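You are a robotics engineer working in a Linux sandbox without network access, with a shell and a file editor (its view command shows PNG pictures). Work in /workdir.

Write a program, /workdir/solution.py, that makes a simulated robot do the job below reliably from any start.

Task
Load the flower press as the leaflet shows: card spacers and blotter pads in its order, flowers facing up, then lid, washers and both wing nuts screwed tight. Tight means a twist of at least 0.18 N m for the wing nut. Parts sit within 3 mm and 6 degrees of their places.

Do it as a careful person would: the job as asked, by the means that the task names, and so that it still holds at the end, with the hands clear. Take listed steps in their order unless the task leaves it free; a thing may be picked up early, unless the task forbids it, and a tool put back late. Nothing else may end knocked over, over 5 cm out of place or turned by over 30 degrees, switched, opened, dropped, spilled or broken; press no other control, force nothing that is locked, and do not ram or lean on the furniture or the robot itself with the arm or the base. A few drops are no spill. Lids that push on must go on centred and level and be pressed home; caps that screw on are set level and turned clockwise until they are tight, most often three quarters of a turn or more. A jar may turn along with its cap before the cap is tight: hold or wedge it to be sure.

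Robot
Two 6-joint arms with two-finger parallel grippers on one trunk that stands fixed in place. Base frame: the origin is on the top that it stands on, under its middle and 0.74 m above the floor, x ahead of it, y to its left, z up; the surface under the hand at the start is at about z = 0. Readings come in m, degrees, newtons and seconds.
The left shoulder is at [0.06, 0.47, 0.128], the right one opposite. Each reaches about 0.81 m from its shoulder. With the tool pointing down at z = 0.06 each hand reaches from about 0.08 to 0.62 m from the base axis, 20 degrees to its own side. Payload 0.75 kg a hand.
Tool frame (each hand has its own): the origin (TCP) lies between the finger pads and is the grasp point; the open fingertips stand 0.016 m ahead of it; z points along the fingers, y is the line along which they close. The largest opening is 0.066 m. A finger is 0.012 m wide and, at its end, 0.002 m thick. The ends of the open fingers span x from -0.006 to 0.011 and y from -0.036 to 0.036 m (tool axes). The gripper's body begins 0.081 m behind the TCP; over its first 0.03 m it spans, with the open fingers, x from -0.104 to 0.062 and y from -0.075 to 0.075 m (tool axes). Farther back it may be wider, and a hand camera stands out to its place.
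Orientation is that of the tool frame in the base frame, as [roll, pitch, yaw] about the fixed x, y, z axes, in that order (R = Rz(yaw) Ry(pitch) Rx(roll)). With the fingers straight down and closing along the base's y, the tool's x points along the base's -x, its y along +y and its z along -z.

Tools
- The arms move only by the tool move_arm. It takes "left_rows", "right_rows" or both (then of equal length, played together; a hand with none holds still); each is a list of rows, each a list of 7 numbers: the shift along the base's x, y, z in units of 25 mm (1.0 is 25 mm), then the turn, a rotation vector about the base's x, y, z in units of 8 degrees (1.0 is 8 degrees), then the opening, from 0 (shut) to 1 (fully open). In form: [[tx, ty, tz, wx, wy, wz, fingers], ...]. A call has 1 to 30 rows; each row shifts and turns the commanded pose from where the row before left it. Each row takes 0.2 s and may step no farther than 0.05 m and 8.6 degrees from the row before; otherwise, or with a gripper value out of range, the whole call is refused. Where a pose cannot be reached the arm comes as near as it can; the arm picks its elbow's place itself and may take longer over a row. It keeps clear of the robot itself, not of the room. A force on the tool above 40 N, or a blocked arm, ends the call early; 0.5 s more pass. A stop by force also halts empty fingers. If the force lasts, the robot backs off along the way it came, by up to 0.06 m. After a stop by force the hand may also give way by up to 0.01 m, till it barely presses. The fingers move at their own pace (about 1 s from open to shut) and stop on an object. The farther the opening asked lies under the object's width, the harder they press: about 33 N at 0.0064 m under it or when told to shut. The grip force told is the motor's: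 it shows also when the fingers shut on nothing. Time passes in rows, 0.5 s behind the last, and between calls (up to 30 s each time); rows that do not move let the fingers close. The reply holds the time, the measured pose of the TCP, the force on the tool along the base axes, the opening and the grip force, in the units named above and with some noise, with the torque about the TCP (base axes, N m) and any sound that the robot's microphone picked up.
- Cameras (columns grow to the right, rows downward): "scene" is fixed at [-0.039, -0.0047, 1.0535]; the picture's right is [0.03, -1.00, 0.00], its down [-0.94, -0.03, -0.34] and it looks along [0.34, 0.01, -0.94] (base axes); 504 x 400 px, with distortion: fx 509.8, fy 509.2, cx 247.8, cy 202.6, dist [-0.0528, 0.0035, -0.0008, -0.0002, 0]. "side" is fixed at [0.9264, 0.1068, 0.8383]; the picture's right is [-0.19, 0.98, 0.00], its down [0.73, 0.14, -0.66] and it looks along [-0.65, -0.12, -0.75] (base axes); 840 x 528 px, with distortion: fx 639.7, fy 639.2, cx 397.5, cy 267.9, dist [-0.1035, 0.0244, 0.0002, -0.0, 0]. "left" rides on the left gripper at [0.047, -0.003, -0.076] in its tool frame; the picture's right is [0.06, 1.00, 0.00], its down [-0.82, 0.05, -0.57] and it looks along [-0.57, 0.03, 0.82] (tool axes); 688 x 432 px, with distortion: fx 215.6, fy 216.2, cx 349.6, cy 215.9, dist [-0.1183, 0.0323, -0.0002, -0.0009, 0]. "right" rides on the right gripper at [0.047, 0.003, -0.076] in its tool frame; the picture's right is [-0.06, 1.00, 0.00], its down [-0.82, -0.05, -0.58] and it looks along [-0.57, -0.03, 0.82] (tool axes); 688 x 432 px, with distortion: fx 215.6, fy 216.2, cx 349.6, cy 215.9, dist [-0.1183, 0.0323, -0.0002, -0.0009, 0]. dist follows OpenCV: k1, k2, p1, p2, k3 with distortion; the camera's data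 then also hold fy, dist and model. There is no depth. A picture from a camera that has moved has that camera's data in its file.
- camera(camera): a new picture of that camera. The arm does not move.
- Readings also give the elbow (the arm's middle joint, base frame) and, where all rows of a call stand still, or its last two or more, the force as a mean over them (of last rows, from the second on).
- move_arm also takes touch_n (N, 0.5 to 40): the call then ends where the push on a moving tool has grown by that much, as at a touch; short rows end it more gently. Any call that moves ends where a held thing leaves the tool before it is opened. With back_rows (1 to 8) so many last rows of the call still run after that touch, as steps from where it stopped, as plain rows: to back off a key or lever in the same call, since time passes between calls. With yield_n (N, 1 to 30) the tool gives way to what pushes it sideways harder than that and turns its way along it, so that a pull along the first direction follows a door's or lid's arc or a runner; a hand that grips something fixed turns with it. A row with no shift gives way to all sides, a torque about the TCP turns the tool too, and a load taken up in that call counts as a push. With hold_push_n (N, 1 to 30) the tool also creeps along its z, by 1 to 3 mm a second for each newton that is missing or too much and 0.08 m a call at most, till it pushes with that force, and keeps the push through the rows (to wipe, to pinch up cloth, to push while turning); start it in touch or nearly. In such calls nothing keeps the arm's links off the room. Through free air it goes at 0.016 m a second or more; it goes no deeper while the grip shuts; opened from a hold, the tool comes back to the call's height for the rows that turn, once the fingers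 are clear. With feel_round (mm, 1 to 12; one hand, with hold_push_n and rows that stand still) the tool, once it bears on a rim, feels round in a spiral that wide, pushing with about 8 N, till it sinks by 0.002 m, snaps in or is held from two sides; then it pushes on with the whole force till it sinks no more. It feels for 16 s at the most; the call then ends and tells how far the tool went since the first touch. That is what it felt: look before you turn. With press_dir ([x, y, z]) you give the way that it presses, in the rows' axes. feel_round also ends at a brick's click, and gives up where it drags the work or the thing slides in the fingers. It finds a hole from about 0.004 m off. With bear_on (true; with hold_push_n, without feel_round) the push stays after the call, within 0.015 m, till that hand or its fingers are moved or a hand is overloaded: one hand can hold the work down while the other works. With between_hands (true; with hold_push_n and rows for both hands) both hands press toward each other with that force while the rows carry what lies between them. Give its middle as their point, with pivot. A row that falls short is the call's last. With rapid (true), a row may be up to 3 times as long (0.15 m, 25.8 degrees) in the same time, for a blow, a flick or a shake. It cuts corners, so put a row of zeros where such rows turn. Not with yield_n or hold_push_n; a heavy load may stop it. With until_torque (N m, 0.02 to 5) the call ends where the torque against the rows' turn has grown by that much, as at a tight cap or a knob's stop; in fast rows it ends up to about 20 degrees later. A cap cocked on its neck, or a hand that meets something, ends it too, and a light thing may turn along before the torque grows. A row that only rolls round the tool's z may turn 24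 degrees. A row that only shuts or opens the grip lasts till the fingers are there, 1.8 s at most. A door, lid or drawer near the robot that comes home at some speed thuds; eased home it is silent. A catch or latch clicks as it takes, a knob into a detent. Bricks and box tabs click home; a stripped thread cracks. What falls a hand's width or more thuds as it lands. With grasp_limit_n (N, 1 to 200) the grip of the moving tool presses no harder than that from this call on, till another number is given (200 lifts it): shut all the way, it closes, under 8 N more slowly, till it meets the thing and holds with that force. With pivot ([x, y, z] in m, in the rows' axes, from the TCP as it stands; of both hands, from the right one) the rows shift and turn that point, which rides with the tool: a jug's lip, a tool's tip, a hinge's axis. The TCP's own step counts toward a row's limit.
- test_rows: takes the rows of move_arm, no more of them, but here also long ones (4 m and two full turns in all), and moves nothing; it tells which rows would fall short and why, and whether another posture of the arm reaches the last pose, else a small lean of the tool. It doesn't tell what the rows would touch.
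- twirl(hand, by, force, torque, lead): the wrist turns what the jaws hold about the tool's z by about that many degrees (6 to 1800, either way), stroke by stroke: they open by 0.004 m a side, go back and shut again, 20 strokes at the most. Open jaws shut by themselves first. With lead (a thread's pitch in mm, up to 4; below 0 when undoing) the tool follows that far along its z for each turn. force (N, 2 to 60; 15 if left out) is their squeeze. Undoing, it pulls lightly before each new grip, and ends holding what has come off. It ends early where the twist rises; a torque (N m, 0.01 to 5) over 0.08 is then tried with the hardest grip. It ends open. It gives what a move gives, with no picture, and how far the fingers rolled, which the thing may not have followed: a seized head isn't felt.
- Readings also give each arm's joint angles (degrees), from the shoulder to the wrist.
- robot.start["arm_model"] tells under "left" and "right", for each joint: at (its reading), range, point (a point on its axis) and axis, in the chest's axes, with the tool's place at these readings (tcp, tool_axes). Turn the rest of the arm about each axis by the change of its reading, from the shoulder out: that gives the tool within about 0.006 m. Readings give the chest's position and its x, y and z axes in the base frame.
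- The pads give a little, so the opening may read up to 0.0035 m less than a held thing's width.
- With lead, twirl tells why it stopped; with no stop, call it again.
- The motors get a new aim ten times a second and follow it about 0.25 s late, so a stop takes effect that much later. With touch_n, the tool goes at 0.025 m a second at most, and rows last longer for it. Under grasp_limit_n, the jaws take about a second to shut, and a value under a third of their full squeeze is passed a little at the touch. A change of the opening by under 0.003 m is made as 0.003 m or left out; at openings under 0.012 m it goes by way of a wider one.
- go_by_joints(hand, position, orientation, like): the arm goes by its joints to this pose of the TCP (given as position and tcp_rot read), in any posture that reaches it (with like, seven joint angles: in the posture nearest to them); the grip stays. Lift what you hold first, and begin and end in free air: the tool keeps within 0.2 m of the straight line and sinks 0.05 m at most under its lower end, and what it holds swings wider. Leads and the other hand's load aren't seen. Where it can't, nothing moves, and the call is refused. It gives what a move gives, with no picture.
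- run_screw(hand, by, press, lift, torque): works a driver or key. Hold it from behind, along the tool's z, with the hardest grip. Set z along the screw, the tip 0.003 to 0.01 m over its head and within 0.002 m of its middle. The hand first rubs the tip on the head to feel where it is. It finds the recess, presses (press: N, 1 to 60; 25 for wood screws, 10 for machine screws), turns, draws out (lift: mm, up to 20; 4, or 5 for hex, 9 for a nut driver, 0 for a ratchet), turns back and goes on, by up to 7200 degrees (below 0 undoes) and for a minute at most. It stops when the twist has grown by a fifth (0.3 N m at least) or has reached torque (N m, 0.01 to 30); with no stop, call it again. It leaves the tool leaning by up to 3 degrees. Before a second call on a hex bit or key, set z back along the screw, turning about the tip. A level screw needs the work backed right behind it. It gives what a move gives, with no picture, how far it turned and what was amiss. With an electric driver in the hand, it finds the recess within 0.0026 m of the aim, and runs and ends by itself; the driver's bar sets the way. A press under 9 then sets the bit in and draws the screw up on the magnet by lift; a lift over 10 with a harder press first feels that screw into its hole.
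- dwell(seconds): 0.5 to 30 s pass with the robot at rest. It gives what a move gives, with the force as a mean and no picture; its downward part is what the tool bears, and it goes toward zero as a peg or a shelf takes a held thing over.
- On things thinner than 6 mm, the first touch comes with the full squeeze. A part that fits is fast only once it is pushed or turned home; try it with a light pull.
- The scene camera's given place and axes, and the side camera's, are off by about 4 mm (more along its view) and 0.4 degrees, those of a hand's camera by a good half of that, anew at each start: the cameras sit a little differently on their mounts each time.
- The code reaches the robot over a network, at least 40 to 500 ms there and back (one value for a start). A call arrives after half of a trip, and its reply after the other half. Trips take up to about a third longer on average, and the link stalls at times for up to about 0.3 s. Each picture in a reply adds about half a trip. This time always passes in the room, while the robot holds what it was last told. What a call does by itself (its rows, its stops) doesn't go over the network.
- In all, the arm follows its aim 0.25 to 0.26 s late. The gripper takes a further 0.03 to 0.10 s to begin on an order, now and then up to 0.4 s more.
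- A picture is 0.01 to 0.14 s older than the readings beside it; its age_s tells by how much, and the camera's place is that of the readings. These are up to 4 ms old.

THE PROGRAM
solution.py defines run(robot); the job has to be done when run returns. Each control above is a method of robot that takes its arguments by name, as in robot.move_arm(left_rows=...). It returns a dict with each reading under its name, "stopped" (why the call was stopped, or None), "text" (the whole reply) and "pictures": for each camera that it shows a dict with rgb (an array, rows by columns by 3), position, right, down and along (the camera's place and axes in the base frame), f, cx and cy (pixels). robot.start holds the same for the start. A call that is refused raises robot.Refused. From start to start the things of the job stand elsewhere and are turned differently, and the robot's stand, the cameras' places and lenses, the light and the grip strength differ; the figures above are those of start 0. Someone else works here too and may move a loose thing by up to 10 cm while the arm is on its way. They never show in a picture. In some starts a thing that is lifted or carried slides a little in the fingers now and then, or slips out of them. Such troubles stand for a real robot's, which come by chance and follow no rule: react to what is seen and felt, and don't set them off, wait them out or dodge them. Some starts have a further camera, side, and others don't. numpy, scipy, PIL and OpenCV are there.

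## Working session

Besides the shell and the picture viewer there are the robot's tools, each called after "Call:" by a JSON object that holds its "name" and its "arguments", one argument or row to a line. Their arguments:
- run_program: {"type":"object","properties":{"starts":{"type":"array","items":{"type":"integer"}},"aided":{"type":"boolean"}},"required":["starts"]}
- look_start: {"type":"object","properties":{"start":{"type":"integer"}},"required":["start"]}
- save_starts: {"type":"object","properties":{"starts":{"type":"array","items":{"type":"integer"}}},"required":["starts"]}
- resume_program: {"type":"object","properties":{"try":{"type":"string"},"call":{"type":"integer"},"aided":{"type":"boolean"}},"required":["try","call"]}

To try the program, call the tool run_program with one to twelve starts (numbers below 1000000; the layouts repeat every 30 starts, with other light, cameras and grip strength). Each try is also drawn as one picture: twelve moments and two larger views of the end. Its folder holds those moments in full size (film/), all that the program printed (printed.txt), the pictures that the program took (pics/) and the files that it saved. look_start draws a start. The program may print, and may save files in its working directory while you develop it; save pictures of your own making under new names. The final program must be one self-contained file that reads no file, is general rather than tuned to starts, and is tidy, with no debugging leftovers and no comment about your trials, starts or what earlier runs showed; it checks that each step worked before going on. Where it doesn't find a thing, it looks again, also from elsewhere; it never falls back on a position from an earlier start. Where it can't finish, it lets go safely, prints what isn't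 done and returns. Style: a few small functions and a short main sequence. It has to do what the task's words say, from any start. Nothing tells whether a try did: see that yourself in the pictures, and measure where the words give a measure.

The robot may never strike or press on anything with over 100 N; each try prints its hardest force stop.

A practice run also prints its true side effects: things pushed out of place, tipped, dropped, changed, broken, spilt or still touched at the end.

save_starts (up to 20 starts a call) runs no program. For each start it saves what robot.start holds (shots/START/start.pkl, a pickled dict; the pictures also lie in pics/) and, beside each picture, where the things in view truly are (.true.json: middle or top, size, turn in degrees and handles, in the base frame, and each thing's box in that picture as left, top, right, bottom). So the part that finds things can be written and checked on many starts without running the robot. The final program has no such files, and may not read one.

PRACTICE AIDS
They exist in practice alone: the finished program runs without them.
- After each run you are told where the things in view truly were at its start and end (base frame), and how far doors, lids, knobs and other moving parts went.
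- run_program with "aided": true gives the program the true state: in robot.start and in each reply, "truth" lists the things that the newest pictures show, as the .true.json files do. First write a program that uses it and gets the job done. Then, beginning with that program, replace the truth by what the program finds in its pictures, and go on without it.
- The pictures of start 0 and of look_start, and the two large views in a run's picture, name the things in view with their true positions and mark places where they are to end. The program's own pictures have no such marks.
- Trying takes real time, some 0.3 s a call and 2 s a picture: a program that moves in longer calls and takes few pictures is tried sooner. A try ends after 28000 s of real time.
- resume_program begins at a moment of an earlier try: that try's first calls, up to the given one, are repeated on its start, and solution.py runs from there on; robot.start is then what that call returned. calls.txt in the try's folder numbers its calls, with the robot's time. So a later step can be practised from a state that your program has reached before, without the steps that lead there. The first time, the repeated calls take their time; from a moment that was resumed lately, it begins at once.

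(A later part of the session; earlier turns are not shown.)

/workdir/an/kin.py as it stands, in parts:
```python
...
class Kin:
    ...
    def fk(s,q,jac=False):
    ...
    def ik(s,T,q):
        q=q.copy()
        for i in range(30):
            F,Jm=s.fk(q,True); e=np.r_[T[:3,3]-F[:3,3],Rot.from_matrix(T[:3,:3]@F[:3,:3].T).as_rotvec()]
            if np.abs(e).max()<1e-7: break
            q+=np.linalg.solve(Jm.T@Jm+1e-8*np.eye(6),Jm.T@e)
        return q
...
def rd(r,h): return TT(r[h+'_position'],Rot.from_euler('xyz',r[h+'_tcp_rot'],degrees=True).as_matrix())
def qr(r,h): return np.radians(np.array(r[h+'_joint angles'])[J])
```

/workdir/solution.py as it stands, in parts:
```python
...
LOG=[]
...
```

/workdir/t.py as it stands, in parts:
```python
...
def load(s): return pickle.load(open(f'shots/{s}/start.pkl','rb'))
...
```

View /workdir/v/a.png

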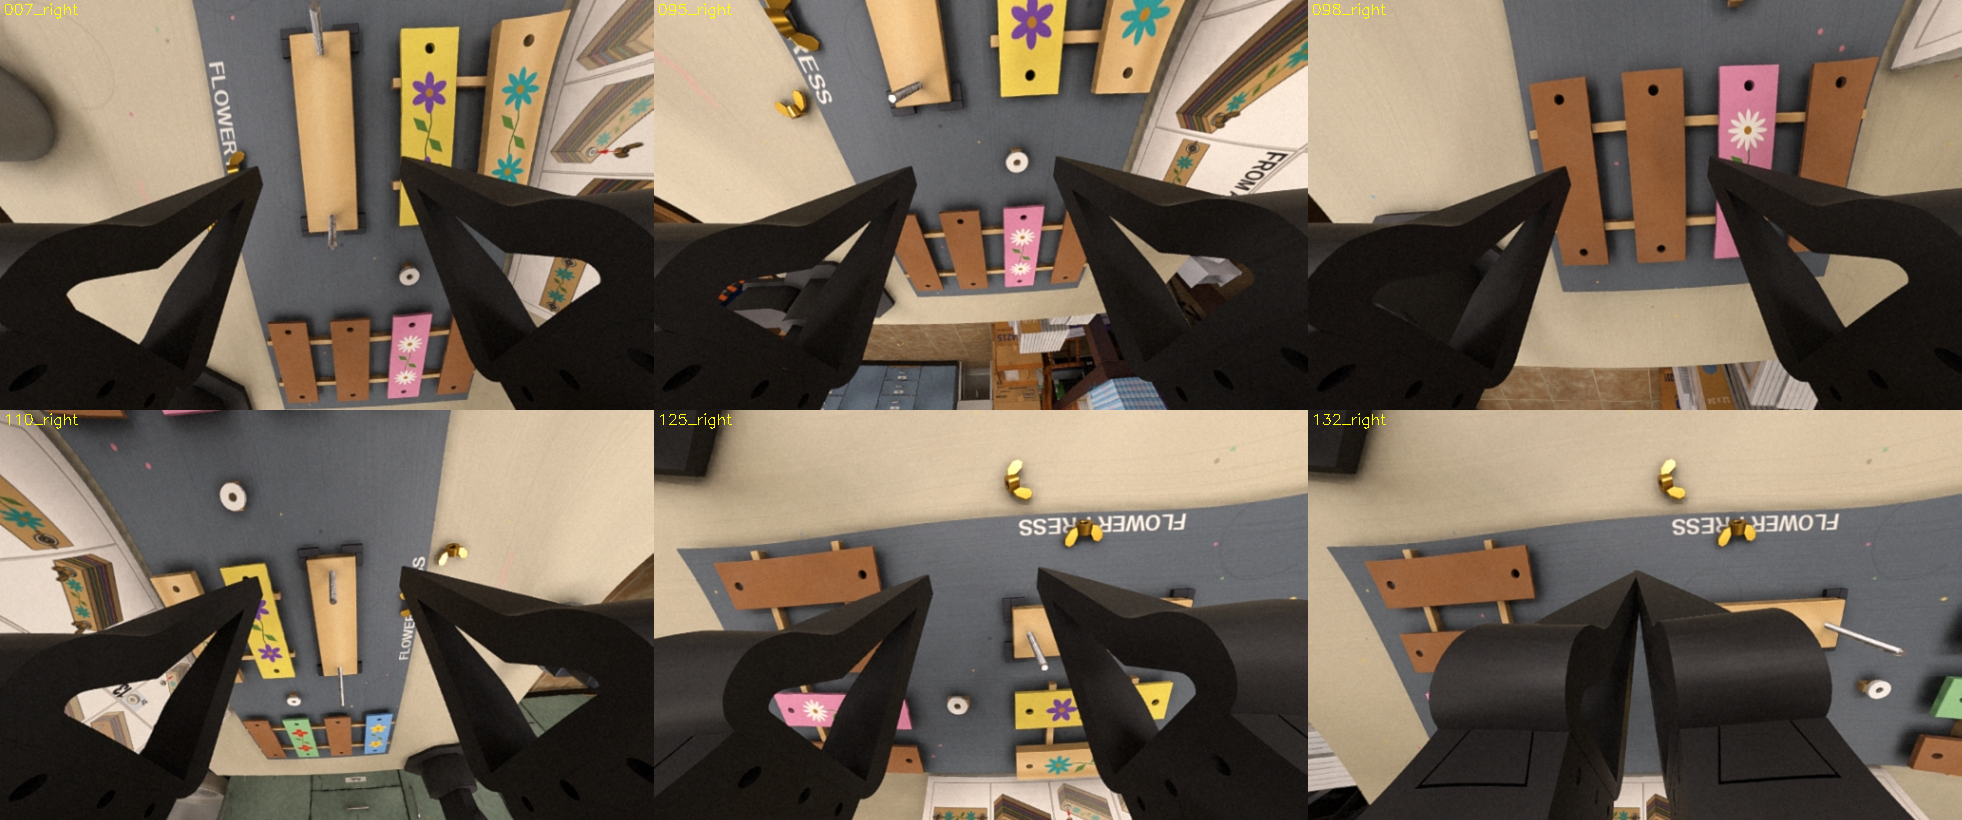

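```bash
cd /workdir; cat > an/vis.py <<'E'
import numpy as np, cv2
from scipy.spatial.transform import Rotation as Rot
def TT(p,R):
    T=np.eye(4);T[:3,3]=p;T[:3,:3]=R;return T
def inv(T):
    return TT(-T[:3,:3].T@T[:3,3],T[:3,:3].T)
def ap(T,P): return P@T[:3,:3].T+T[:3,3]
def ex(x): return TT(x[:3],Rot.from_rotvec(x[3:]).as_matrix())
class View:
    def __init__(s,p):
        s.rgb=p['rgb']; s.f=np.array([p['f'],p.get('fy',p['f'])]); s.c=np.array([p['cx'],p['cy']]); s.d=np.array(p['dist'])
        s.T=TT(p['position'],Rot.from_matrix(np.array([p['right'],p['down'],p['along']]).T).as_matrix()); s.read=s.T.copy()
        s.img=s.rgb.astype(np.float32)
    def pc(s,P):
        z=np.maximum(P[...,2:],1e-4); u=P[...,:2]/z; r2=(u*u).sum(-1,keepdims=True); k1,k2,p1,p2,k3=s.d
        x,y=u[...,:1],u[...,1:]
        return (u*(1+k1*r2+k2*r2**2+k3*r2**3)+np.concatenate([2*p1*x*y+p2*(r2+2*x*x),p1*(r2+2*y*y)+2*p2*x*y],-1))*s.f+s.c
    def px(s,P,T=None): return s.pc(ap(inv(s.T if T is None else T),P))
    def samp(s,img,uv):
        return cv2.remap(img,uv[...,0].astype(np.float32),uv[...,1].astype(np.float32),cv2.INTER_LINEAR,borderMode=cv2.BORDER_REPLICATE)
    def ray(s,uv):
        K=np.array([[s.f[0],0,s.c[0]],[0,s.f[1],s.c[1]],[0,0,1]])
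        u=cv2.undistortPointsIter(np.array(uv,float).reshape(-1,1,2),K,s.d,None,None,(3,50,1e-9)).reshape(-1,2)
        return np.c_[u,np.ones(len(u))]@s.T[:3,:3].T
    def on(s,uv,z):
        d=s.ray(uv); return s.T[:3,3]+d*((z-s.T[2,3])/d[:,2:])
HOLE=0.07;HR=0.004
def plate_edges(c,top,th,holes=True):
    P=[];N=[];K=[]
    for sx in(-1,1):
        for y in np.linspace(-0.08,0.08,17): P.append([sx*0.024,y,0]);N.append([sx,0,0]);K.append(0)
        for x in np.linspace(-0.02,0.02,9): P.append([x,sx*0.085,0]);N.append([0,sx,0]);K.append(1)
        if holes:
            for a in np.arange(12)*np.pi/6: P.append([HR*np.cos(a),sx*HOLE+HR*np.sin(a),0]);N.append([-np.cos(a),-np.sin(a),0]);K.append(2)
    return np.array(P)+[c[0],c[1],top],np.array(N,float),np.array(K),np.full(len(K),th)
def model(truth):
    E=[]
    b=np.array([t for t in truth if t['name']=='press base'][0]['centre'])+[0.05,0,0]
    for x in(-0.115,-0.038,0.039,0.116):
        for y in(-0.29,0.29): E.append(plate_edges(b+[x,y,0],0.024,0.004))
    E.append(plate_edges(b+[0.04,0,0],0.024,0.004));E.append(plate_edges(b+[0.118,0,0],0.030,0.01));E.append(plate_edges(b+[-0.05,0,0],BASETOP,0.012,False))
    ids=np.concatenate([np.full(len(e[0]),i) for i,e in enumerate(E)])
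    return [np.concatenate([e[k] for e in E]) for k in range(4)]+[ids]
BASETOP=0.024
def fingers(v):
    g=cv2.GaussianBlur(v.img.max(2),(0,0),1.5)
    m=(g<48).astype(np.uint8); m=cv2.morphologyEx(m,cv2.MORPH_OPEN,np.ones((9,9),np.uint8)); 
    n,l=cv2.connectedComponents(m); keep=np.unique(np.r_[l[-1],l[200:,0],l[200:,-1]]); m=np.isin(l,keep[keep>0])
    return cv2.dilate(m.astype(np.uint8),np.ones((9,9),np.uint8))
def search(v,P,N,rad,mask):
    uv=v.px(P); t=v.px(P+1e-4*np.cross(N,[0,0,1]))-uv; n=np.c_[t[:,1],-t[:,0]]; n/=np.linalg.norm(n,axis=1)[:,None]+1e-12
    n*=np.sign(((v.px(P+1e-4*N)-uv)*n).sum(1))[:,None]
    s=np.arange(-rad-1,rad+1.01,0.5); L=uv[:,None]+s[None,:,None]*n[:,None]
    I=v.samp(v.img,L).astype(float); I=I@[0.5,0.35,0.15]
    g=I[:,:-2]-I[:,2:]; s=s[1:-1]
    k=np.clip(g.argmax(1),1,g.shape[1]-2); i=np.arange(len(k)); a,b,c=g[i,k-1],g[i,k],g[i,k+1]
    off=s[k]+0.5*np.clip(0.5*(a-c)/np.minimum(a-2*b+c,-1e-6),-1,1)
    H,W=mask.shape
    ok=(b>6)&(v.samp(mask,L).max(1)==0)&(uv[:,0]>rad+2)&(uv[:,0]<W-rad-3)&(uv[:,1]>rad+2)&(uv[:,1]<H-rad-3)&(ap(inv(v.T),P)[:,2]>0.03)
    return uv+off[:,None]*n,n,ok
def fit(v,M,rads=(6,4,3,2,2)):
    P,N,K,th,ids=M; mask=fingers(v)
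    for rad in rads:
        side=((v.T[:3,3]-P)*N).sum(1)>0
        w=np.linalg.norm(v.px(P-np.c_[0*th,0*th,th])-v.px(P),axis=1)
        q,n,ok=search(v,P,N,rad,mask)
        wt=np.where(side,0.1,1.0)*ok
        for it in range(4):
            r=((v.px(P)-q)*n).sum(1)
            Jm=np.stack([(((v.px(P,v.T@ex(e*1e-5))-q)*n).sum(1)-r)/1e-5 for e in np.eye(6)],1)
            W=wt/(1+(r/(0.15*rad))**2)
            H=Jm.T@(Jm*W[:,None]); v.T=v.T@ex(-np.linalg.solve(H+1e-3*np.eye(6),Jm.T@(W*r)))
    v.fit=(r,ok,side,q,H)
    return r,ok,side
def coarse(v,M):
    P,N,K,th,ids=M; mask=fingers(v); best=None
    g=cv2.GaussianBlur(v.img@np.float32([0.5,0.35,0.15]),(0,0),1.5); gx=cv2.Sobel(g,-1,1,0)*(mask==0);gy=cv2.Sobel(g,-1,0,1)*(mask==0)
    uv=v.px(P); n=v.px(P+1e-4*N)-uv; n/=np.linalg.norm(n,axis=1)[:,None]+1e-12; fr=ap(inv(v.T),P)[:,2]>0.03
    P,n=P[fr],n[fr]
    T0=v.T.copy()
    for step,rng in((1.0,7),(0.5,1)):
        a=np.arange(-rng,rng+.01,step); W=np.stack(np.meshgrid(a,a,a),-1).reshape(-1,3); Rm=Rot.from_rotvec(W,degrees=True).as_matrix()
        U=v.pc(np.einsum('nj,kji->kni',ap(inv(T0),P),Rm)).astype(np.float32)
        sx=cv2.remap(gx,U[...,0],U[...,1],cv2.INTER_LINEAR);sy=cv2.remap(gy,U[...,0],U[...,1],cv2.INTER_LINEAR)
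        sc=np.clip(-(sx*n[:,0]+sy*n[:,1]),0,60).sum(1); T0=T0@TT([0,0,0],Rm[sc.argmax()])
    v.T=T0
def draw(v,M,sc=2):
    im=cv2.resize(v.rgb,None,fx=sc,fy=sc,interpolation=cv2.INTER_CUBIC); r,ok,side,q,H=v.fit
    for u,o in zip(v.px(M[0]),ok):
        if np.abs(u).max()<2000: cv2.circle(im,tuple(int(x) for x in np.round((u+0.5)*sc-0.5)),1,(0,255,0) if o else (255,0,0),-1)
    return im
E
cat > an/cal.py <<'E'
import sys; sys.path.insert(0,'an')
from kin import *
from vis import *
from PIL import Image
np.set_printoptions(precision=2,suppress=True,linewidth=200,floatmode='fixed',sign=' ')
for run in sys.argv[1:]:
    L=pickle.load(open(f'runs/{run}/log.pkl','rb')); K=Kin(L[0]['r'],'right'); M=model(L[0]['r']['truth']); out=[]; acc=[]
    for e in L:
        if e['kind'] in('move','dwell'): r0=e['r']
        if e['kind']=='shot':
            v=View(e['r']['pictures']['right']); coarse(v,M); r,ok,side=fit(v,M,(8,6,4,3,2,2))
            d=(v.T[:3,3]-v.read[:3,3])*1e3; w=Rot.from_matrix(v.T[:3,:3]@v.read[:3,:3].T).as_rotvec(degrees=True)
            g=ok&~side
            q=K.ik(rd(r0,'right'),qr(r0,'right'))
            out.append(dict(q=q,read=v.read,T=v.T,H=v.fit[4],tool=rd(r0,'right'),n=g.sum(),med=np.median(np.abs(r[g]))))
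            if len(sys.argv)==2: print(len(out),'n',g.sum(),'med %.2f'%np.median(np.abs(r[g])),'dp',d,'dw',w,'bias',np.array([np.median(r[g&(M[2]==k)]) for k in range(3)]))
            if len(out)==3: Image.fromarray(draw(v,M)).save('v/a.png')
    pickle.dump((L[0]['r']['arm_model'],out),open(f'an/{run}.pkl','wb'))
E
python3 an/cal.py 005_start1 2>&1 | awk 'NR<25 || NR>38'
```

```text
1 n 210 med 0.09 dp [ 3.69 -0.36 -6.83] dw [-1.08 -0.64 -0.75] bias [ 0.03 -0.06 -0.05]
2 n 254 med 0.11 dp [ 1.93 -0.97 -6.51] dw [-0.84 -0.38 -0.46] bias [ 0.02 -0.01 -0.02]
3 n 185 med 0.14 dp [ 1.98 -0.73 -6.41] dw [-0.82 -0.35 -0.41] bias [ 0.02 -0.03 -0.00]
4 n 241 med 0.12 dp [ 2.04 -1.30 -6.61] dw [-0.88 -0.41 -0.48] bias [ 0.03 -0.05 -0.02]
5 n 228 med 0.11 dp [ 2.11 -1.16 -6.29] dw [-0.77 -0.41 -0.43] bias [ 0.01 -0.06 -0.01]
6 n 237 med 0.10 dp [ 2.19 -1.34 -6.41] dw [-0.84 -0.39 -0.45] bias [-0.00 -0.04 -0.02]
7 n 253 med 0.15 dp [ 2.18 -1.17 -6.40] dw [-0.84 -0.42 -0.47] bias [ 0.04 -0.04 -0.03]
8 n 242 med 0.11 dp [ 2.02 -1.01 -6.56] dw [-0.89 -0.34 -0.44] bias [ 0.00 -0.03 -0.03]
9 n 237 med 0.13 dp [ 2.29 -1.20 -6.34] dw [-0.80 -0.40 -0.48] bias [ 0.02 -0.10  0.01]
10 n 243 med 0.12 dp [ 2.18 -0.98 -6.77] dw [-0.88 -0.36 -0.46] bias [ 0.03 -0.06 -0.05]
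11 n 238 med 0.10 dp [ 2.05 -1.04 -6.32] dw [-0.79 -0.40 -0.47] bias [ 0.03 -0.04 -0.02]
12 n 240 med 0.11 dp [ 1.86 -0.92 -6.46] dw [-0.86 -0.32 -0.44] bias [ 0.01 -0.05  0.01]
13 n 236 med 0.11 dp [ 1.97 -1.10 -6.55] dw [-0.89 -0.34 -0.46] bias [ 0.01 -0.06  0.01]
14 n 243 med 0.10 dp [ 2.30 -1.05 -6.34] dw [-0.79 -0.35 -0.45] bias [ 0.01 -0.02 -0.04]
15 n 241 med 0.13 dp [ 2.28 -0.94 -6.58] dw [-0.90 -0.40 -0.50] bias [ 0.03 -0.06  0.01]
16 n 245 med 0.11 dp [ 2.10 -0.96 -6.32] dw [-0.86 -0.39 -0.50] bias [ 0.03 -0.05 -0.01]
17 n 233 med 0.11 dp [ 2.48 -1.21 -6.67] dw [-0.86 -0.40 -0.48] bias [ 0.03 -0.12 -0.01]
18 n 231 med 0.16 dp [ 2.04 -1.13 -6.46] dw [-0.85 -0.40 -0.46] bias [ 0.07 -0.10 -0.01]
19 n 212 med 0.12 dp [ 1.97 -1.26 -6.64] dw [-0.84 -0.40 -0.42] bias [ 0.02 -0.18 -0.02]
20 n 252 med 0.12 dp [ 2.14 -1.13 -6.35] dw [-0.85 -0.39 -0.52] bias [ 0.03 -0.00 -0.05]
21 n 247 med 0.12 dp [ 2.29 -0.90 -6.61] dw [-0.85 -0.38 -0.46] bias [ 0.01 -0.04 -0.03]
22 n 229 med 0.17 dp [ 1.99 -1.20 -6.32] dw [-0.86 -0.38 -0.45] bias [ 0.03 -0.17 -0.01]
23 n 251 med 0.12 dp [ 2.30 -1.15 -6.26] dw [-0.81 -0.46 -0.52] bias [ 0.04 -0.04 -0.02]
24 n 209 med 0.12 dp [ 2.25 -1.54 -6.18] dw [-0.73 -0.40 -0.39] bias [-0.01 -0.05  0.02]
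39 n 169 med 0.11 dp [ 1.62 -1.00 -6.74] dw [-0.78 -0.43 -0.44] bias [-0.00 -0.04 -0.00]
40 n 175 med 0.12 dp [ 3.01 -2.82 -5.58] dw [-1.04 -0.81 -0.67] bias [ 0.02 -0.01 -0.05]
41 n 154 med 0.13 dp [ 1.79 -0.16 -7.48] dw [-1.38  0.35 -0.30] bias [ 0.03 -0.00 -0.00]
42 n 117 med 0.11 dp [ 2.32 -2.17 -5.67] dw [-1.29 -0.23 -0.39] bias [-0.02  0.03  0.09]
43 n 149 med 0.08 dp [ 3.38  0.30 -6.85] dw [-1.50  0.09 -0.54] bias [ 0.06 -0.03 -0.02]
44 n 122 med 0.14 dp [ 3.67  1.45 -5.49] dw [-1.21 -0.47 -0.58] bias [ 0.04 -0.14  0.05]
45 n 283 med 0.10 dp [ 3.01  2.03 -4.36] dw [-1.13 -0.39 -0.55] bias [-0.07  0.02  0.03]
46 n 238 med 0.12 dp [-0.48  1.90 -4.63] dw [-1.04 -0.73 -0.59] bias [-0.03 -0.06  0.01]
47 n 190 med 0.10 dp [-0.55  1.21 -3.69] dw [-1.00 -1.29 -0.76] bias [ 0.01 -0.06 -0.02]
48 n 334 med 0.09 dp [ 0.08  1.47 -3.96] dw [-1.43 -0.54 -0.51] bias [-0.03  0.01  0.01]
49 n 149 med 0.17 dp [ 4.18  0.99 -5.30] dw [-0.73 -0.75 -0.52] bias [ 0.05 -0.05 -0.03]
50 n 161 med 0.18 dp [ 6.28  1.41 -2.95] dw [-0.10 -0.76 -0.32] bias [-0.05 -0.06  0.03]
51 n 127 med 0.11 dp [ 1.81  1.08 -6.49] dw [-1.38 -0.57 -0.39] bias [ 0.02 -0.04  0.02]
52 n 121 med 0.13 dp [ 1.95  1.14 -6.27] dw [-1.40 -0.52 -0.43] bias [ 0.04 -0.14  0.03]
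53 n 76 med 0.16 dp [ 3.64  1.02 -5.20] dw [-1.24 -0.02 -0.47] bias [ 0.02 -0.06  0.03]
54 n 67 med 0.14 dp [ 2.34  0.91 -6.28] dw [-1.40 -0.43 -0.46] bias [ 0.13 -0.09  0.06]
55 n 72 med 0.13 dp [ 2.39  0.78 -3.82] dw [-0.99 -0.53 -0.49] bias [-0.01  0.02  0.01]
```

View /workdir/v/a.png

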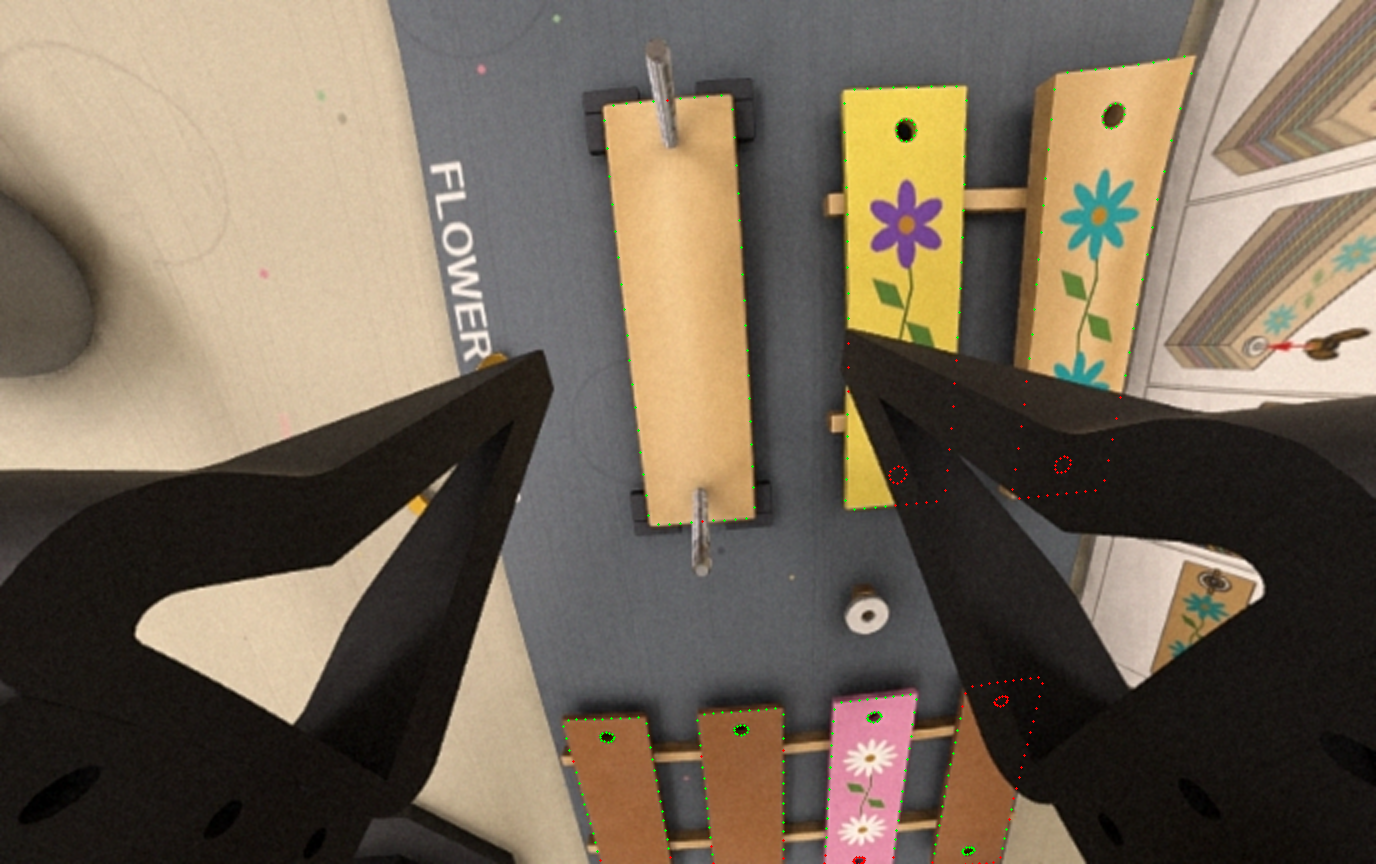

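```bash
cd /workdir; python3 an/cal.py 005_start0 005_start17; cat > an/cal2.py <<'E'
import sys; sys.path.insert(0,'an')
from kin import *
from vis import *
from scipy.optimize import least_squares
np.set_printoptions(precision=2,suppress=True,linewidth=200,floatmode='fixed',sign=' ')
def grav(K,q):
    # torque on each joint from unit masses at elbow, wrist and hand
    T=np.eye(4);A=[];P=[]
    for a,p,d in zip(K.ax,K.pt,q-K.at):
        A.append(T[:3,:3]@a);P.append(T[:3,:3]@p+T[:3,3])
        M=np.eye(4); M[:3,:3]=Rot.from_rotvec(a*d).as_matrix(); M[:3,3]=p-M[:3,:3]@p; T=T@M
    T=T@K.T0
    ms=[(P[2],2,1.0),(P[4],4,1.0),(ap(T,np.array([-0.01,0,-0.11])),6,1.0)]
    return np.array([sum(m*np.cross(c-P[j],[0,0,-9.8])@A[j] for c,n,m in ms if j<n) for j in range(6)])
for run in sys.argv[1:]:
    am,out=pickle.load(open(f'an/{run}.pkl','rb')); K=Kin({'arm_model':am,'chest position':[0,0,0]},'right')
    out=[o for o in out if o['n']>100 and o['med']<0.25]
    X=[inv(o['tool'])@o['read'] for o in out]; print(run,len(out),'cam in tool',X[0][:3,3]*1e3,np.std([x[:3,3] for x in X],0)*1e3, Rot.from_matrix(X[0][:3,:3]).as_euler('xyz',degrees=True))
    X=X[0]
    for o in out: o['g']=grav(K,o['q']); o['Lh']=np.linalg.cholesky(np.linalg.inv(np.linalg.inv(o['H'])*0.3**2+np.diag([1e-4]*3+[3e-4]*3)**2)).T
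    def pred(x,o): return ex(x[18:24])@K.fk(o['q']+x[:6]+x[6:12]*o['g'])@X@ex(x[12:18])
    def err(x,o):
        D=inv(o['T'])@pred(x,o); return np.r_[D[:3,3],Rot.from_matrix(D[:3,:3]).as_rotvec()]
    for name,sig in(('off+cam',[.03]*6+[1e-9]*6+[.003]*3+[.005]*3+[1e-7]*6),('+grav',[.03]*6+[.01]*6+[.003]*3+[.005]*3+[1e-7]*6),('+base',[.03]*6+[.01]*6+[.003]*3+[.005]*3+[.003]*3+[.005]*3)):
        sig=np.array(sig)
        s=least_squares(lambda y:np.r_[np.concatenate([o['Lh']@err(y*sig,o) for o in out]),y],np.zeros(24),loss='soft_l1'); x=s.x*sig
        E=np.array([err(x,o) for o in out])
        print(name,'cost %.0f'%s.cost,'rms mm',E[:,:3].std(0)*1e3,'max',np.abs(E[:,:3]).max(0)*1e3,'deg',np.degrees(E[:,3:].std(0)))
        print('    off',np.degrees(x[:6]),'comp deg/Nm',np.degrees(x[6:12]),'cam',x[12:15]*1e3,np.degrees(x[15:18]),'base',x[18:21]*1e3,np.degrees(x[21:]))
    print('  g',out[3]['g'],'dp',(out[3]['T']-out[3]['read'])[:3,3]*1e3,Rot.from_matrix(out[3]['T'][:3,:3]@out[3]['read'][:3,:3].T).as_rotvec(degrees=True))
E
python3 an/cal2.py 005_start0 005_start1 005_start17
```

```text
005_start0 52 cam in tool [ 47.26   3.38 -75.74] [ 0.40  0.24  0.19] [-35.03   0.11  93.41]
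off+cam cost 455 rms mm [ 0.56  0.55  0.42] max [ 2.07  2.25  1.44] deg [ 0.08  0.11  0.06]
    off [-0.42  0.50 -0.86 -0.21  1.78 -4.17] comp deg/Nm [ 0.00 -0.00 -0.00 -0.00  0.00 -0.00] cam [-0.91 -0.29  0.27] [-0.06 -0.14 -0.15] base [ 0.00  0.00 -0.00] [ 0.00  0.00  0.00]
+grav cost 367 rms mm [ 0.46  0.47  0.22] max [ 1.64  1.73  1.02] deg [ 0.09  0.10  0.07]
    off [-0.43  1.22 -1.36 -0.21  1.68 -4.20] comp deg/Nm [-0.00 -0.06  0.09 -0.34  0.16 -0.07] cam [-0.94 -0.09 -0.25] [-0.06 -0.12 -0.14] base [ 0.00 -0.00 -0.00] [ 0.00  0.00  0.00]
+base cost 171 rms mm [ 0.23  0.26  0.16] max [ 1.15  0.93  0.45] deg [ 0.06  0.06  0.04]
    off [-0.03 -0.44 -0.41 -0.43  1.65 -3.62] comp deg/Nm [-0.00  0.00  0.06  0.02 -0.06 -0.00] cam [-0.82 -0.35  0.13] [-0.05  0.02 -0.03] base [ 2.79 -0.35 -1.45] [-0.10  0.41  0.17]
  g [ 0.00 11.04  5.88 -0.09  0.12 -0.00] dp [-0.93 -2.19 -1.55] [-1.23 -0.35  4.02]
005_start1 52 cam in tool [ 47.47   2.54 -75.63] [ 0.24  0.37  0.23] [-35.06   0.09  93.41]
off+cam cost 375 rms mm [ 0.27  0.44  0.28] max [ 0.70  1.72  0.69] deg [ 0.07  0.08  0.05]
    off [ 0.29  0.19 -0.15 -1.24  0.15  1.17] comp deg/Nm [ 0.00  0.00  0.00 -0.00  0.00  0.00] cam [ 1.61  0.00  5.00] [ 0.07 -0.08 -0.04] base [ 0.00  0.00  0.00] [ 0.00  0.00  0.00]
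+grav cost 329 rms mm [ 0.25  0.42  0.24] max [ 0.55  1.50  1.07] deg [ 0.07  0.08  0.05]
    off [ 0.29  0.53  0.20 -1.24  0.13  1.14] comp deg/Nm [-0.00 -0.03 -0.06 -0.40 -0.24  0.02] cam [ 1.54  0.20  4.82] [ 0.03 -0.07 -0.03] base [ 0.00  0.00 -0.00] [ 0.00  0.00  0.00]
+base cost 251 rms mm [ 0.19  0.22  0.19] max [ 0.54  0.69  0.63] deg [ 0.05  0.07  0.04]
    off [ 0.40 -0.50  0.45 -1.38  0.03  1.36] comp deg/Nm [-0.00  0.01 -0.01 -0.08 -0.13  0.03] cam [ 1.58 -0.13  5.38] [ 0.07 -0.02  0.01] base [ 0.87  0.69 -0.16] [-0.10  0.29  0.08]
  g [ 0.00 10.00  5.78 -0.11  0.11 -0.00] dp [ 2.04 -1.30 -6.61] [-0.88 -0.41 -0.48]
005_start17 51 cam in tool [ 46.34   2.88 -75.69] [ 0.27  0.34  0.16] [-35.11   0.08  93.39]
off+cam cost 366 rms mm [ 0.67  0.48  0.28] max [ 2.28  1.72  1.11] deg [ 0.09  0.09  0.05]
    off [-1.06 -0.21 -0.22  2.27  0.91 -0.11] comp deg/Nm [ 0.00 -0.00  0.00  0.00  0.00  0.00] cam [-2.08  0.79 -0.16] [ 0.21 -0.25 -0.13] base [ 0.00 -0.00 -0.00] [ 0.00  0.00  0.00]
+grav cost 359 rms mm [ 0.65  0.47  0.29] max [ 2.24  1.68  0.96] deg [ 0.09  0.09  0.05]
    off [-1.07 -0.12 -0.37  2.29  0.93 -0.12] comp deg/Nm [-0.00 -0.01  0.02  0.33 -0.04 -0.34] cam [-2.18  0.73 -0.05] [ 0.20 -0.25 -0.13] base [ 0.00 -0.00 -0.00] [ 0.00  0.00  0.00]
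+base cost 205 rms mm [ 0.22  0.33  0.21] max [ 0.56  1.06  0.64] deg [ 0.08  0.06  0.04]
    off [-0.64  0.00 -0.54  1.97  0.88  0.38] comp deg/Nm [-0.00  0.00  0.03 -0.01 -0.21 -0.20] cam [-1.96  1.14 -1.58] [ 0.18 -0.10 -0.04] base [ 0.63 -1.35  1.38] [ 0.26  0.24  0.02]
  g [ 0.00  9.15  5.70 -0.09  0.11 -0.00] dp [ 1.80 -3.50  4.31] [ 1.11  2.36 -1.47]
```

```bash
cd /workdir; cat > exp_fr.py <<'E'
def down(yaw,tilt=0): return (Rot.from_euler('xyz',[180,0,180+yaw],degrees=True)*Rot.from_euler('y',tilt,degrees=True)).as_matrix()
def run(robot):
    r=robot.start; LOG=[]; h='right'; K=Kin(r,h)
    np.set_printoptions(precision=2,suppress=True,linewidth=200,floatmode='fixed',sign=' ')
    T=TT([0.31,-0.06,0.16],down(-90,20))
    r=robot.go_by_joints(hand=h,position=list(T[:3,3]),orientation=list(Rot.from_matrix(T[:3,:3]).as_euler('xyz',degrees=True)))
    qc=K.ik(T,qr(r,h)); q0=qc.copy(); st={'T':T}
    def rep(tag,r):
        q=K.ik(rd(r,h),qr(r,h)); LOG.append((tag,qc.copy(),q,r['time'],r[h+'_force'],r[h+'_torque']))
        print(tag,'c',np.degrees(qc-q0),'q',np.degrees(q-q0),'lag',np.degrees(qc-q))
    rep('gbj',r)
    def go(qs,hold=0):
        rows=[]
        for q in qs:
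            T=K.fk(q); rows.append(list((T[:3,3]-st['T'][:3,3])/0.025)+list(Rot.from_matrix(T[:3,:3]@st['T'][:3,:3].T).as_rotvec(degrees=True)/8)+[1.0]); st['T']=T
        return robot.move_arm(right_rows=rows+[[0]*6+[1]]*hold)
    s=np.radians([1,1,-1,1,1,1])
    for n,d in((10,0.2),(18,-0.2)):
        for i in range(n):
            qc=qc+d*s; rep('ramp',go([qc]))
        for i in range(2): rep('dwel',robot.dwell(seconds=2))
    for d in(4,1,0.5,-2,-0.5,-4,2,0.3,0.3,0.1,0.1,0.1,0.1):
        qs=[qc+d*s*k/3 for k in(1,2,3)]; qc=qs[-1]; rep('step',go(qs))
        if abs(d)>1: rep('dwel',robot.dwell(seconds=1))
    pickle.dump(LOG,open('log.pkl','wb'))
E
cat an/kin.py exp_fr.py > solution.py
```

```text
(no output)
```

Call:
{"name": "run_program", "arguments": {
  "starts": [1]
}}

```text
start 1: the program ran to its end; ended at 67 s after 50 calls; force stops 0; side effects: none; picture: runs/006_start1/film.png
truly, at the start (base frame, m): card spacer middle [0.342, 0.235, 0.022], turned -90.0 degrees; blotter pad middle [0.419, -0.345, 0.022], turned -90.0 degrees; card spacer middle [0.265, -0.345, 0.022], turned -90.0 degrees; blotter pad middle [0.265, 0.235, 0.022], turned -90.0 degrees; card spacer middle [0.496, 0.235, 0.022], turned -90.0 degrees; blotter pad middle [0.42, -0.055, 0.022], turned -90.0 degrees; card spacer middle [0.342, -0.345, 0.022], turned -90.0 degrees; blotter pad middle [0.419, 0.235, 0.022], turned -90.0 degrees; card spacer middle [0.496, -0.345, 0.022], turned -90.0 degrees; press lid middle [0.498, -0.055, 0.025], turned -90.0 degrees; nylon washer middle [0.41, 0.092, 0.022], turned -90.0 degrees; nylon washer middle [0.41, -0.202, 0.022], turned -90.0 degrees; wing nut middle [0.196, -0.129, 0.006], turned -163.0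 degrees; wing nut middle [0.244, -0.075, 0.017], turned 98.0 degrees; press base middle [0.33, -0.055, 0.049], turned -90.0 degrees; flower press board middle [0.38, -0.055, 0.01], turned -90.0 degrees
truly, at the end (base frame, m): card spacer middle [0.342, 0.235, 0.022], turned -90.0 degrees; blotter pad middle [0.419, -0.345, 0.022], turned -90.0 degrees; card spacer middle [0.265, -0.345, 0.022], turned -90.0 degrees; blotter pad middle [0.265, 0.235, 0.022], turned -90.0 degrees; card spacer middle [0.496, 0.235, 0.022], turned -90.0 degrees; blotter pad middle [0.42, -0.055, 0.022], turned -90.0 degrees; card spacer middle [0.342, -0.345, 0.022], turned -90.0 degrees; blotter pad middle [0.419, 0.235, 0.022], turned -90.0 degrees; card spacer middle [0.496, -0.345, 0.022], turned -90.0 degrees; press lid middle [0.498, -0.055, 0.025], turned -90.0 degrees; nylon washer middle [0.41, 0.092, 0.022], turned -90.0 degrees; nylon washer middle [0.41, -0.202, 0.022], turned -90.0 degrees; wing nut middle [0.196, -0.129, 0.006], turned -163.0 degrees; wing nut middle [0.244, -0.075, 0.017], turned 98.0 degrees; press base middle [0.33, -0.055, 0.049], turned -90.0 degrees; flower press board middle [0.38, -0.055, 0.01], turned -90.0 degrees
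.60] q [-1.32  0.16  1.54 -1.78 -1.23 -1.43] lag [-0.28 -1.76  0.06  0.18 -0.37 -0.17]
dwel c [-1.60 -1.60  1.60 -1.60 -1.60 -1.60] q [-1.32  0.05  1.64 -1.87 -1.29 -1.38] lag [-0.28 -1.65 -0.04  0.27 -0.31 -0.22]
dwel c [-1.60 -1.60  1.60 -1.60 -1.60 -1.60] q [-1.34 -0.01  1.68 -1.86 -1.27 -1.40] lag [-0.26 -1.59 -0.08  0.26 -0.33 -0.20]
step c [ 2.40  2.40 -2.40  2.40  2.40  2.40] q [ 2.17  2.72 -1.20  2.10  2.13  1.91] lag [ 0.23 -0.32 -1.20  0.30  0.27  0.49]
dwel c [ 2.40  2.40 -2.40  2.40  2.40  2.40] q [ 2.20  2.91 -1.51  2.16  2.40  2.05] lag [ 0.20 -0.51 -0.89  0.24 -0.00  0.35]
step c [ 3.40  3.40 -3.40  3.40  3.40  3.40] q [ 2.89  3.68 -2.13  3.47  3.25  2.91] lag [ 0.51 -0.28 -1.27 -0.07  0.15  0.49]
step c [ 3.90  3.90 -3.90  3.90  3.90  3.90] q [ 3.50  4.19 -2.67  3.75  3.86  3.63] lag [ 0.40 -0.29 -1.23  0.15  0.04  0.27]
step c [ 1.90  1.90 -1.90  1.90  1.90  1.90] q [ 2.19  3.64 -1.91  1.91  2.38  2.20] lag [-0.29 -1.74  0.01 -0.01 -0.48 -0.30]
dwel c [ 1.90  1.90 -1.90  1.90  1.90  1.90] q [ 2.13  3.43 -1.68  1.93  2.26  2.02] lag [-0.23 -1.53 -0.22 -0.03 -0.36 -0.12]
step c [ 1.40  1.40 -1.40  1.40  1.40  1.40] q [ 1.81  3.05 -1.06  1.36  1.52  1.70] lag [-0.41 -1.65 -0.34  0.04 -0.12 -0.30]
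step c [-2.60 -2.60  2.60 -2.60 -2.60 -2.60] q [-2.48 -0.54  2.23 -2.54 -2.03 -2.16] lag [-0.12 -2.06  0.37 -0.06 -0.57 -0.44]
dwel c [-2.60 -2.60  2.60 -2.60 -2.60 -2.60] q [-2.48 -0.61  2.34 -2.62 -2.13 -2.13] lag [-0.12 -1.99  0.26  0.02 -0.47 -0.47]
step c [-0.60 -0.60  0.60 -0.60 -0.60 -0.60] q [-0.95 -0.23  1.92 -0.70 -1.02 -1.19] lag [ 0.35 -0.37 -1.32  0.10  0.42  0.59]
dwel c [-0.60 -0.60  0.60 -0.60 -0.60 -0.60] q [-0.88 -0.16  1.82 -0.84 -0.83 -0.87] lag [ 0.28 -0.44 -1.22  0.24  0.23  0.27]
step c [-0.30 -0.30  0.30 -0.30 -0.30 -0.30] q [-0.57  0.07  1.46 -0.66 -0.55 -0.45] lag [ 0.27 -0.37 -1.16  0.36  0.25  0.15]
step c [-0.00 -0.00  0.00  0.00 -0.00  0.00] q [-0.13  0.31  1.07 -0.64 -0.25  0.09] lag [ 0.13 -0.31 -1.07  0.64  0.25 -0.09]
step c [ 0.10  0.10 -0.10  0.10  0.10  0.10] q [-0.03  0.37  1.07 -0.46 -0.17  0.28] lag [ 0.13 -0.27 -1.17  0.56  0.27 -0.18]
step c [ 0.20  0.20 -0.20  0.20  0.20  0.20] q [ 0.00  0.70  0.72 -0.30  0.23  0.34] lag [ 0.20 -0.50 -0.92  0.50 -0.03 -0.14]
step c [ 0.30  0.30 -0.30  0.30  0.30  0.30] q [ 0.23  0.82  0.48 -0.21  0.29  0.54] lag [ 0.07 -0.52 -0.78  0.51  0.01 -0.24]
step c [ 0.40  0.40 -0.40  0.40  0.40  0.40] q [ 0.25  1.25 -0.05 -0.17  0.68  0.75] lag [ 0.15 -0.85 -0.35  0.57 -0.28 -0.35]
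```

```bash
cd /workdir; cat runs/$(ls runs | tail -1)/printed.txt | sed -E 's/c \[ *([-0-9.]+)[^]]*\]/c \1/'
```

```text
gbj c 0.00 q [-0.32  0.40  0.05 -0.01  0.31 -0.48] lag [ 0.32 -0.40 -0.05  0.01 -0.31  0.48]
ramp c 0.20 q [-0.13  0.49  0.21  0.08  0.11 -0.20] lag [ 0.33 -0.29 -0.41  0.12  0.09  0.40]
ramp c 0.40 q [ 0.11  0.78  0.27  0.14  0.44  0.12] lag [ 0.29 -0.38 -0.67  0.26 -0.04  0.28]
ramp c 0.60 q [ 0.35  0.91  0.22  0.26  0.44  0.28] lag [ 0.25 -0.31 -0.82  0.34  0.16  0.32]
ramp c 0.80 q [ 0.39  1.23  0.24  0.81  0.74  0.39] lag [ 0.41 -0.43 -1.04 -0.01  0.06  0.41]
ramp c 1.00 q [ 0.62  1.41  0.03  0.83  0.89  0.70] lag [ 0.38 -0.41 -1.03  0.17  0.11  0.30]
ramp c 1.20 q [ 0.98  1.57 -0.18  0.82  1.18  1.16] lag [ 0.22 -0.37 -1.02  0.38  0.02  0.04]
ramp c 1.40 q [ 1.16  1.85 -0.53  0.94  1.44  1.39] lag [ 0.24 -0.45 -0.87  0.46 -0.04  0.01]
ramp c 1.60 q [ 1.20  1.94 -0.63  1.56  1.38  1.42] lag [ 0.40 -0.34 -0.97  0.04  0.22  0.18]
ramp c 1.80 q [ 1.54  2.13 -0.56  1.65  1.53  1.68] lag [ 0.26 -0.33 -1.24  0.15  0.27  0.12]
ramp c 2.00 q [ 1.76  2.22 -0.67  1.68  1.67  1.98] lag [ 0.24 -0.22 -1.33  0.32  0.33  0.02]
dwel c 2.00 q [ 1.79  2.28 -0.77  1.67  1.71  2.02] lag [ 0.21 -0.28 -1.23  0.33  0.29 -0.02]
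dwel c 2.00 q [ 1.77  2.51 -1.02  1.79  2.06  1.97] lag [ 0.23 -0.51 -0.98  0.21 -0.06  0.03]
ramp c 1.80 q [ 1.77  2.60 -1.15  1.86  2.02  1.94] lag [ 0.03 -0.80 -0.65 -0.06 -0.22 -0.14]
ramp c 1.60 q [ 1.80  2.63 -1.28  1.60  1.96  2.00] lag [-0.20 -1.03 -0.32 -0.00 -0.36 -0.40]
ramp c 1.40 q [ 1.66  2.65 -1.28  1.51  1.90  1.71] lag [-0.26 -1.25 -0.12 -0.11 -0.50 -0.31]
ramp c 1.20 q [ 1.43  2.65 -1.32  1.20  1.63  1.25] lag [-0.23 -1.45  0.12 -0.00 -0.43 -0.05]
ramp c 1.00 q [ 1.22  2.60 -0.90  1.00  1.23  1.26] lag [-0.22 -1.60 -0.10 -0.00 -0.23 -0.26]
ramp c 0.80 q [ 1.13  2.59 -0.74  0.55  1.01  1.05] lag [-0.33 -1.79 -0.06  0.25 -0.21 -0.25]
ramp c 0.60 q [ 0.83  2.48 -0.71  0.59  1.01  0.77] lag [-0.23 -1.88  0.11  0.01 -0.41 -0.17]
ramp c 0.40 q [ 0.54  2.10 -0.24  0.59  0.56  0.27] lag [-0.14 -1.70 -0.16 -0.19 -0.16  0.13]
ramp c 0.20 q [ 0.36  1.95 -0.18  0.16  0.46  0.21] lag [-0.16 -1.75 -0.02  0.04 -0.26 -0.01]
ramp c 0.00 q [ 0.35  1.85 -0.14 -0.09  0.46  0.33] lag [-0.35 -1.85  0.14  0.09 -0.46 -0.33]
ramp c -0.20 q [ 0.10  1.46  0.32 -0.07  0.03 -0.22] lag [-0.30 -1.66 -0.12 -0.13 -0.23  0.02]
ramp c -0.40 q [ 0.04  1.39  0.29 -0.61 -0.02 -0.11] lag [-0.44 -1.79  0.11  0.21 -0.38 -0.29]
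ramp c -0.60 q [-0.33  1.24  0.37 -0.61 -0.06 -0.16] lag [-0.27 -1.84  0.23  0.01 -0.54 -0.44]
ramp c -0.80 q [-0.65  0.84  0.88 -0.63 -0.59 -0.76] lag [-0.15 -1.64 -0.08 -0.17 -0.21 -0.04]
ramp c -1.00 q [-0.63  0.73  0.82 -1.18 -0.57 -0.64] lag [-0.37 -1.73  0.18  0.18 -0.43 -0.36]
ramp c -1.20 q [-0.94  0.58  1.03 -1.14 -0.62 -1.06] lag [-0.26 -1.78  0.17 -0.06 -0.58 -0.14]
ramp c -1.40 q [-1.36  0.30  1.56 -1.10 -1.28 -1.81] lag [-0.04 -1.70 -0.16 -0.30 -0.12  0.41]
ramp c -1.60 q [-1.32  0.16  1.54 -1.78 -1.23 -1.43] lag [-0.28 -1.76  0.06  0.18 -0.37 -0.17]
dwel c -1.60 q [-1.32  0.05  1.64 -1.87 -1.29 -1.38] lag [-0.28 -1.65 -0.04  0.27 -0.31 -0.22]
dwel c -1.60 q [-1.34 -0.01  1.68 -1.86 -1.27 -1.40] lag [-0.26 -1.59 -0.08  0.26 -0.33 -0.20]
step c 2.40 q [ 2.17  2.72 -1.20  2.10  2.13  1.91] lag [ 0.23 -0.32 -1.20  0.30  0.27  0.49]
dwel c 2.40 q [ 2.20  2.91 -1.51  2.16  2.40  2.05] lag [ 0.20 -0.51 -0.89  0.24 -0.00  0.35]
step c 3.40 q [ 2.89  3.68 -2.13  3.47  3.25  2.91] lag [ 0.51 -0.28 -1.27 -0.07  0.15  0.49]
step c 3.90 q [ 3.50  4.19 -2.67  3.75  3.86  3.63] lag [ 0.40 -0.29 -1.23  0.15  0.04  0.27]
step c 1.90 q [ 2.19  3.64 -1.91  1.91  2.38  2.20] lag [-0.29 -1.74  0.01 -0.01 -0.48 -0.30]
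dwel c 1.90 q [ 2.13  3.43 -1.68  1.93  2.26  2.02] lag [-0.23 -1.53 -0.22 -0.03 -0.36 -0.12]
step c 1.40 q [ 1.81  3.05 -1.06  1.36  1.52  1.70] lag [-0.41 -1.65 -0.34  0.04 -0.12 -0.30]
step c -2.60 q [-2.48 -0.54  2.23 -2.54 -2.03 -2.16] lag [-0.12 -2.06  0.37 -0.06 -0.57 -0.44]
dwel c -2.60 q [-2.48 -0.61  2.34 -2.62 -2.13 -2.13] lag [-0.12 -1.99  0.26  0.02 -0.47 -0.47]
step c -0.60 q [-0.95 -0.23  1.92 -0.70 -1.02 -1.19] lag [ 0.35 -0.37 -1.32  0.10  0.42  0.59]
dwel c -0.60 q [-0.88 -0.16  1.82 -0.84 -0.83 -0.87] lag [ 0.28 -0.44 -1.22  0.24  0.23  0.27]
step c -0.30 q [-0.57  0.07  1.46 -0.66 -0.55 -0.45] lag [ 0.27 -0.37 -1.16  0.36  0.25  0.15]
step c -0.00 q [-0.13  0.31  1.07 -0.64 -0.25  0.09] lag [ 0.13 -0.31 -1.07  0.64  0.25 -0.09]
step c 0.10 q [-0.03  0.37  1.07 -0.46 -0.17  0.28] lag [ 0.13 -0.27 -1.17  0.56  0.27 -0.18]
step c 0.20 q [ 0.00  0.70  0.72 -0.30  0.23  0.34] lag [ 0.20 -0.50 -0.92  0.50 -0.03 -0.14]
step c 0.30 q [ 0.23  0.82  0.48 -0.21  0.29  0.54] lag [ 0.07 -0.52 -0.78  0.51  0.01 -0.24]
step c 0.40 q [ 0.25  1.25 -0.05 -0.17  0.68  0.75] lag [ 0.15 -0.85 -0.35  0.57 -0.28 -0.35]
```

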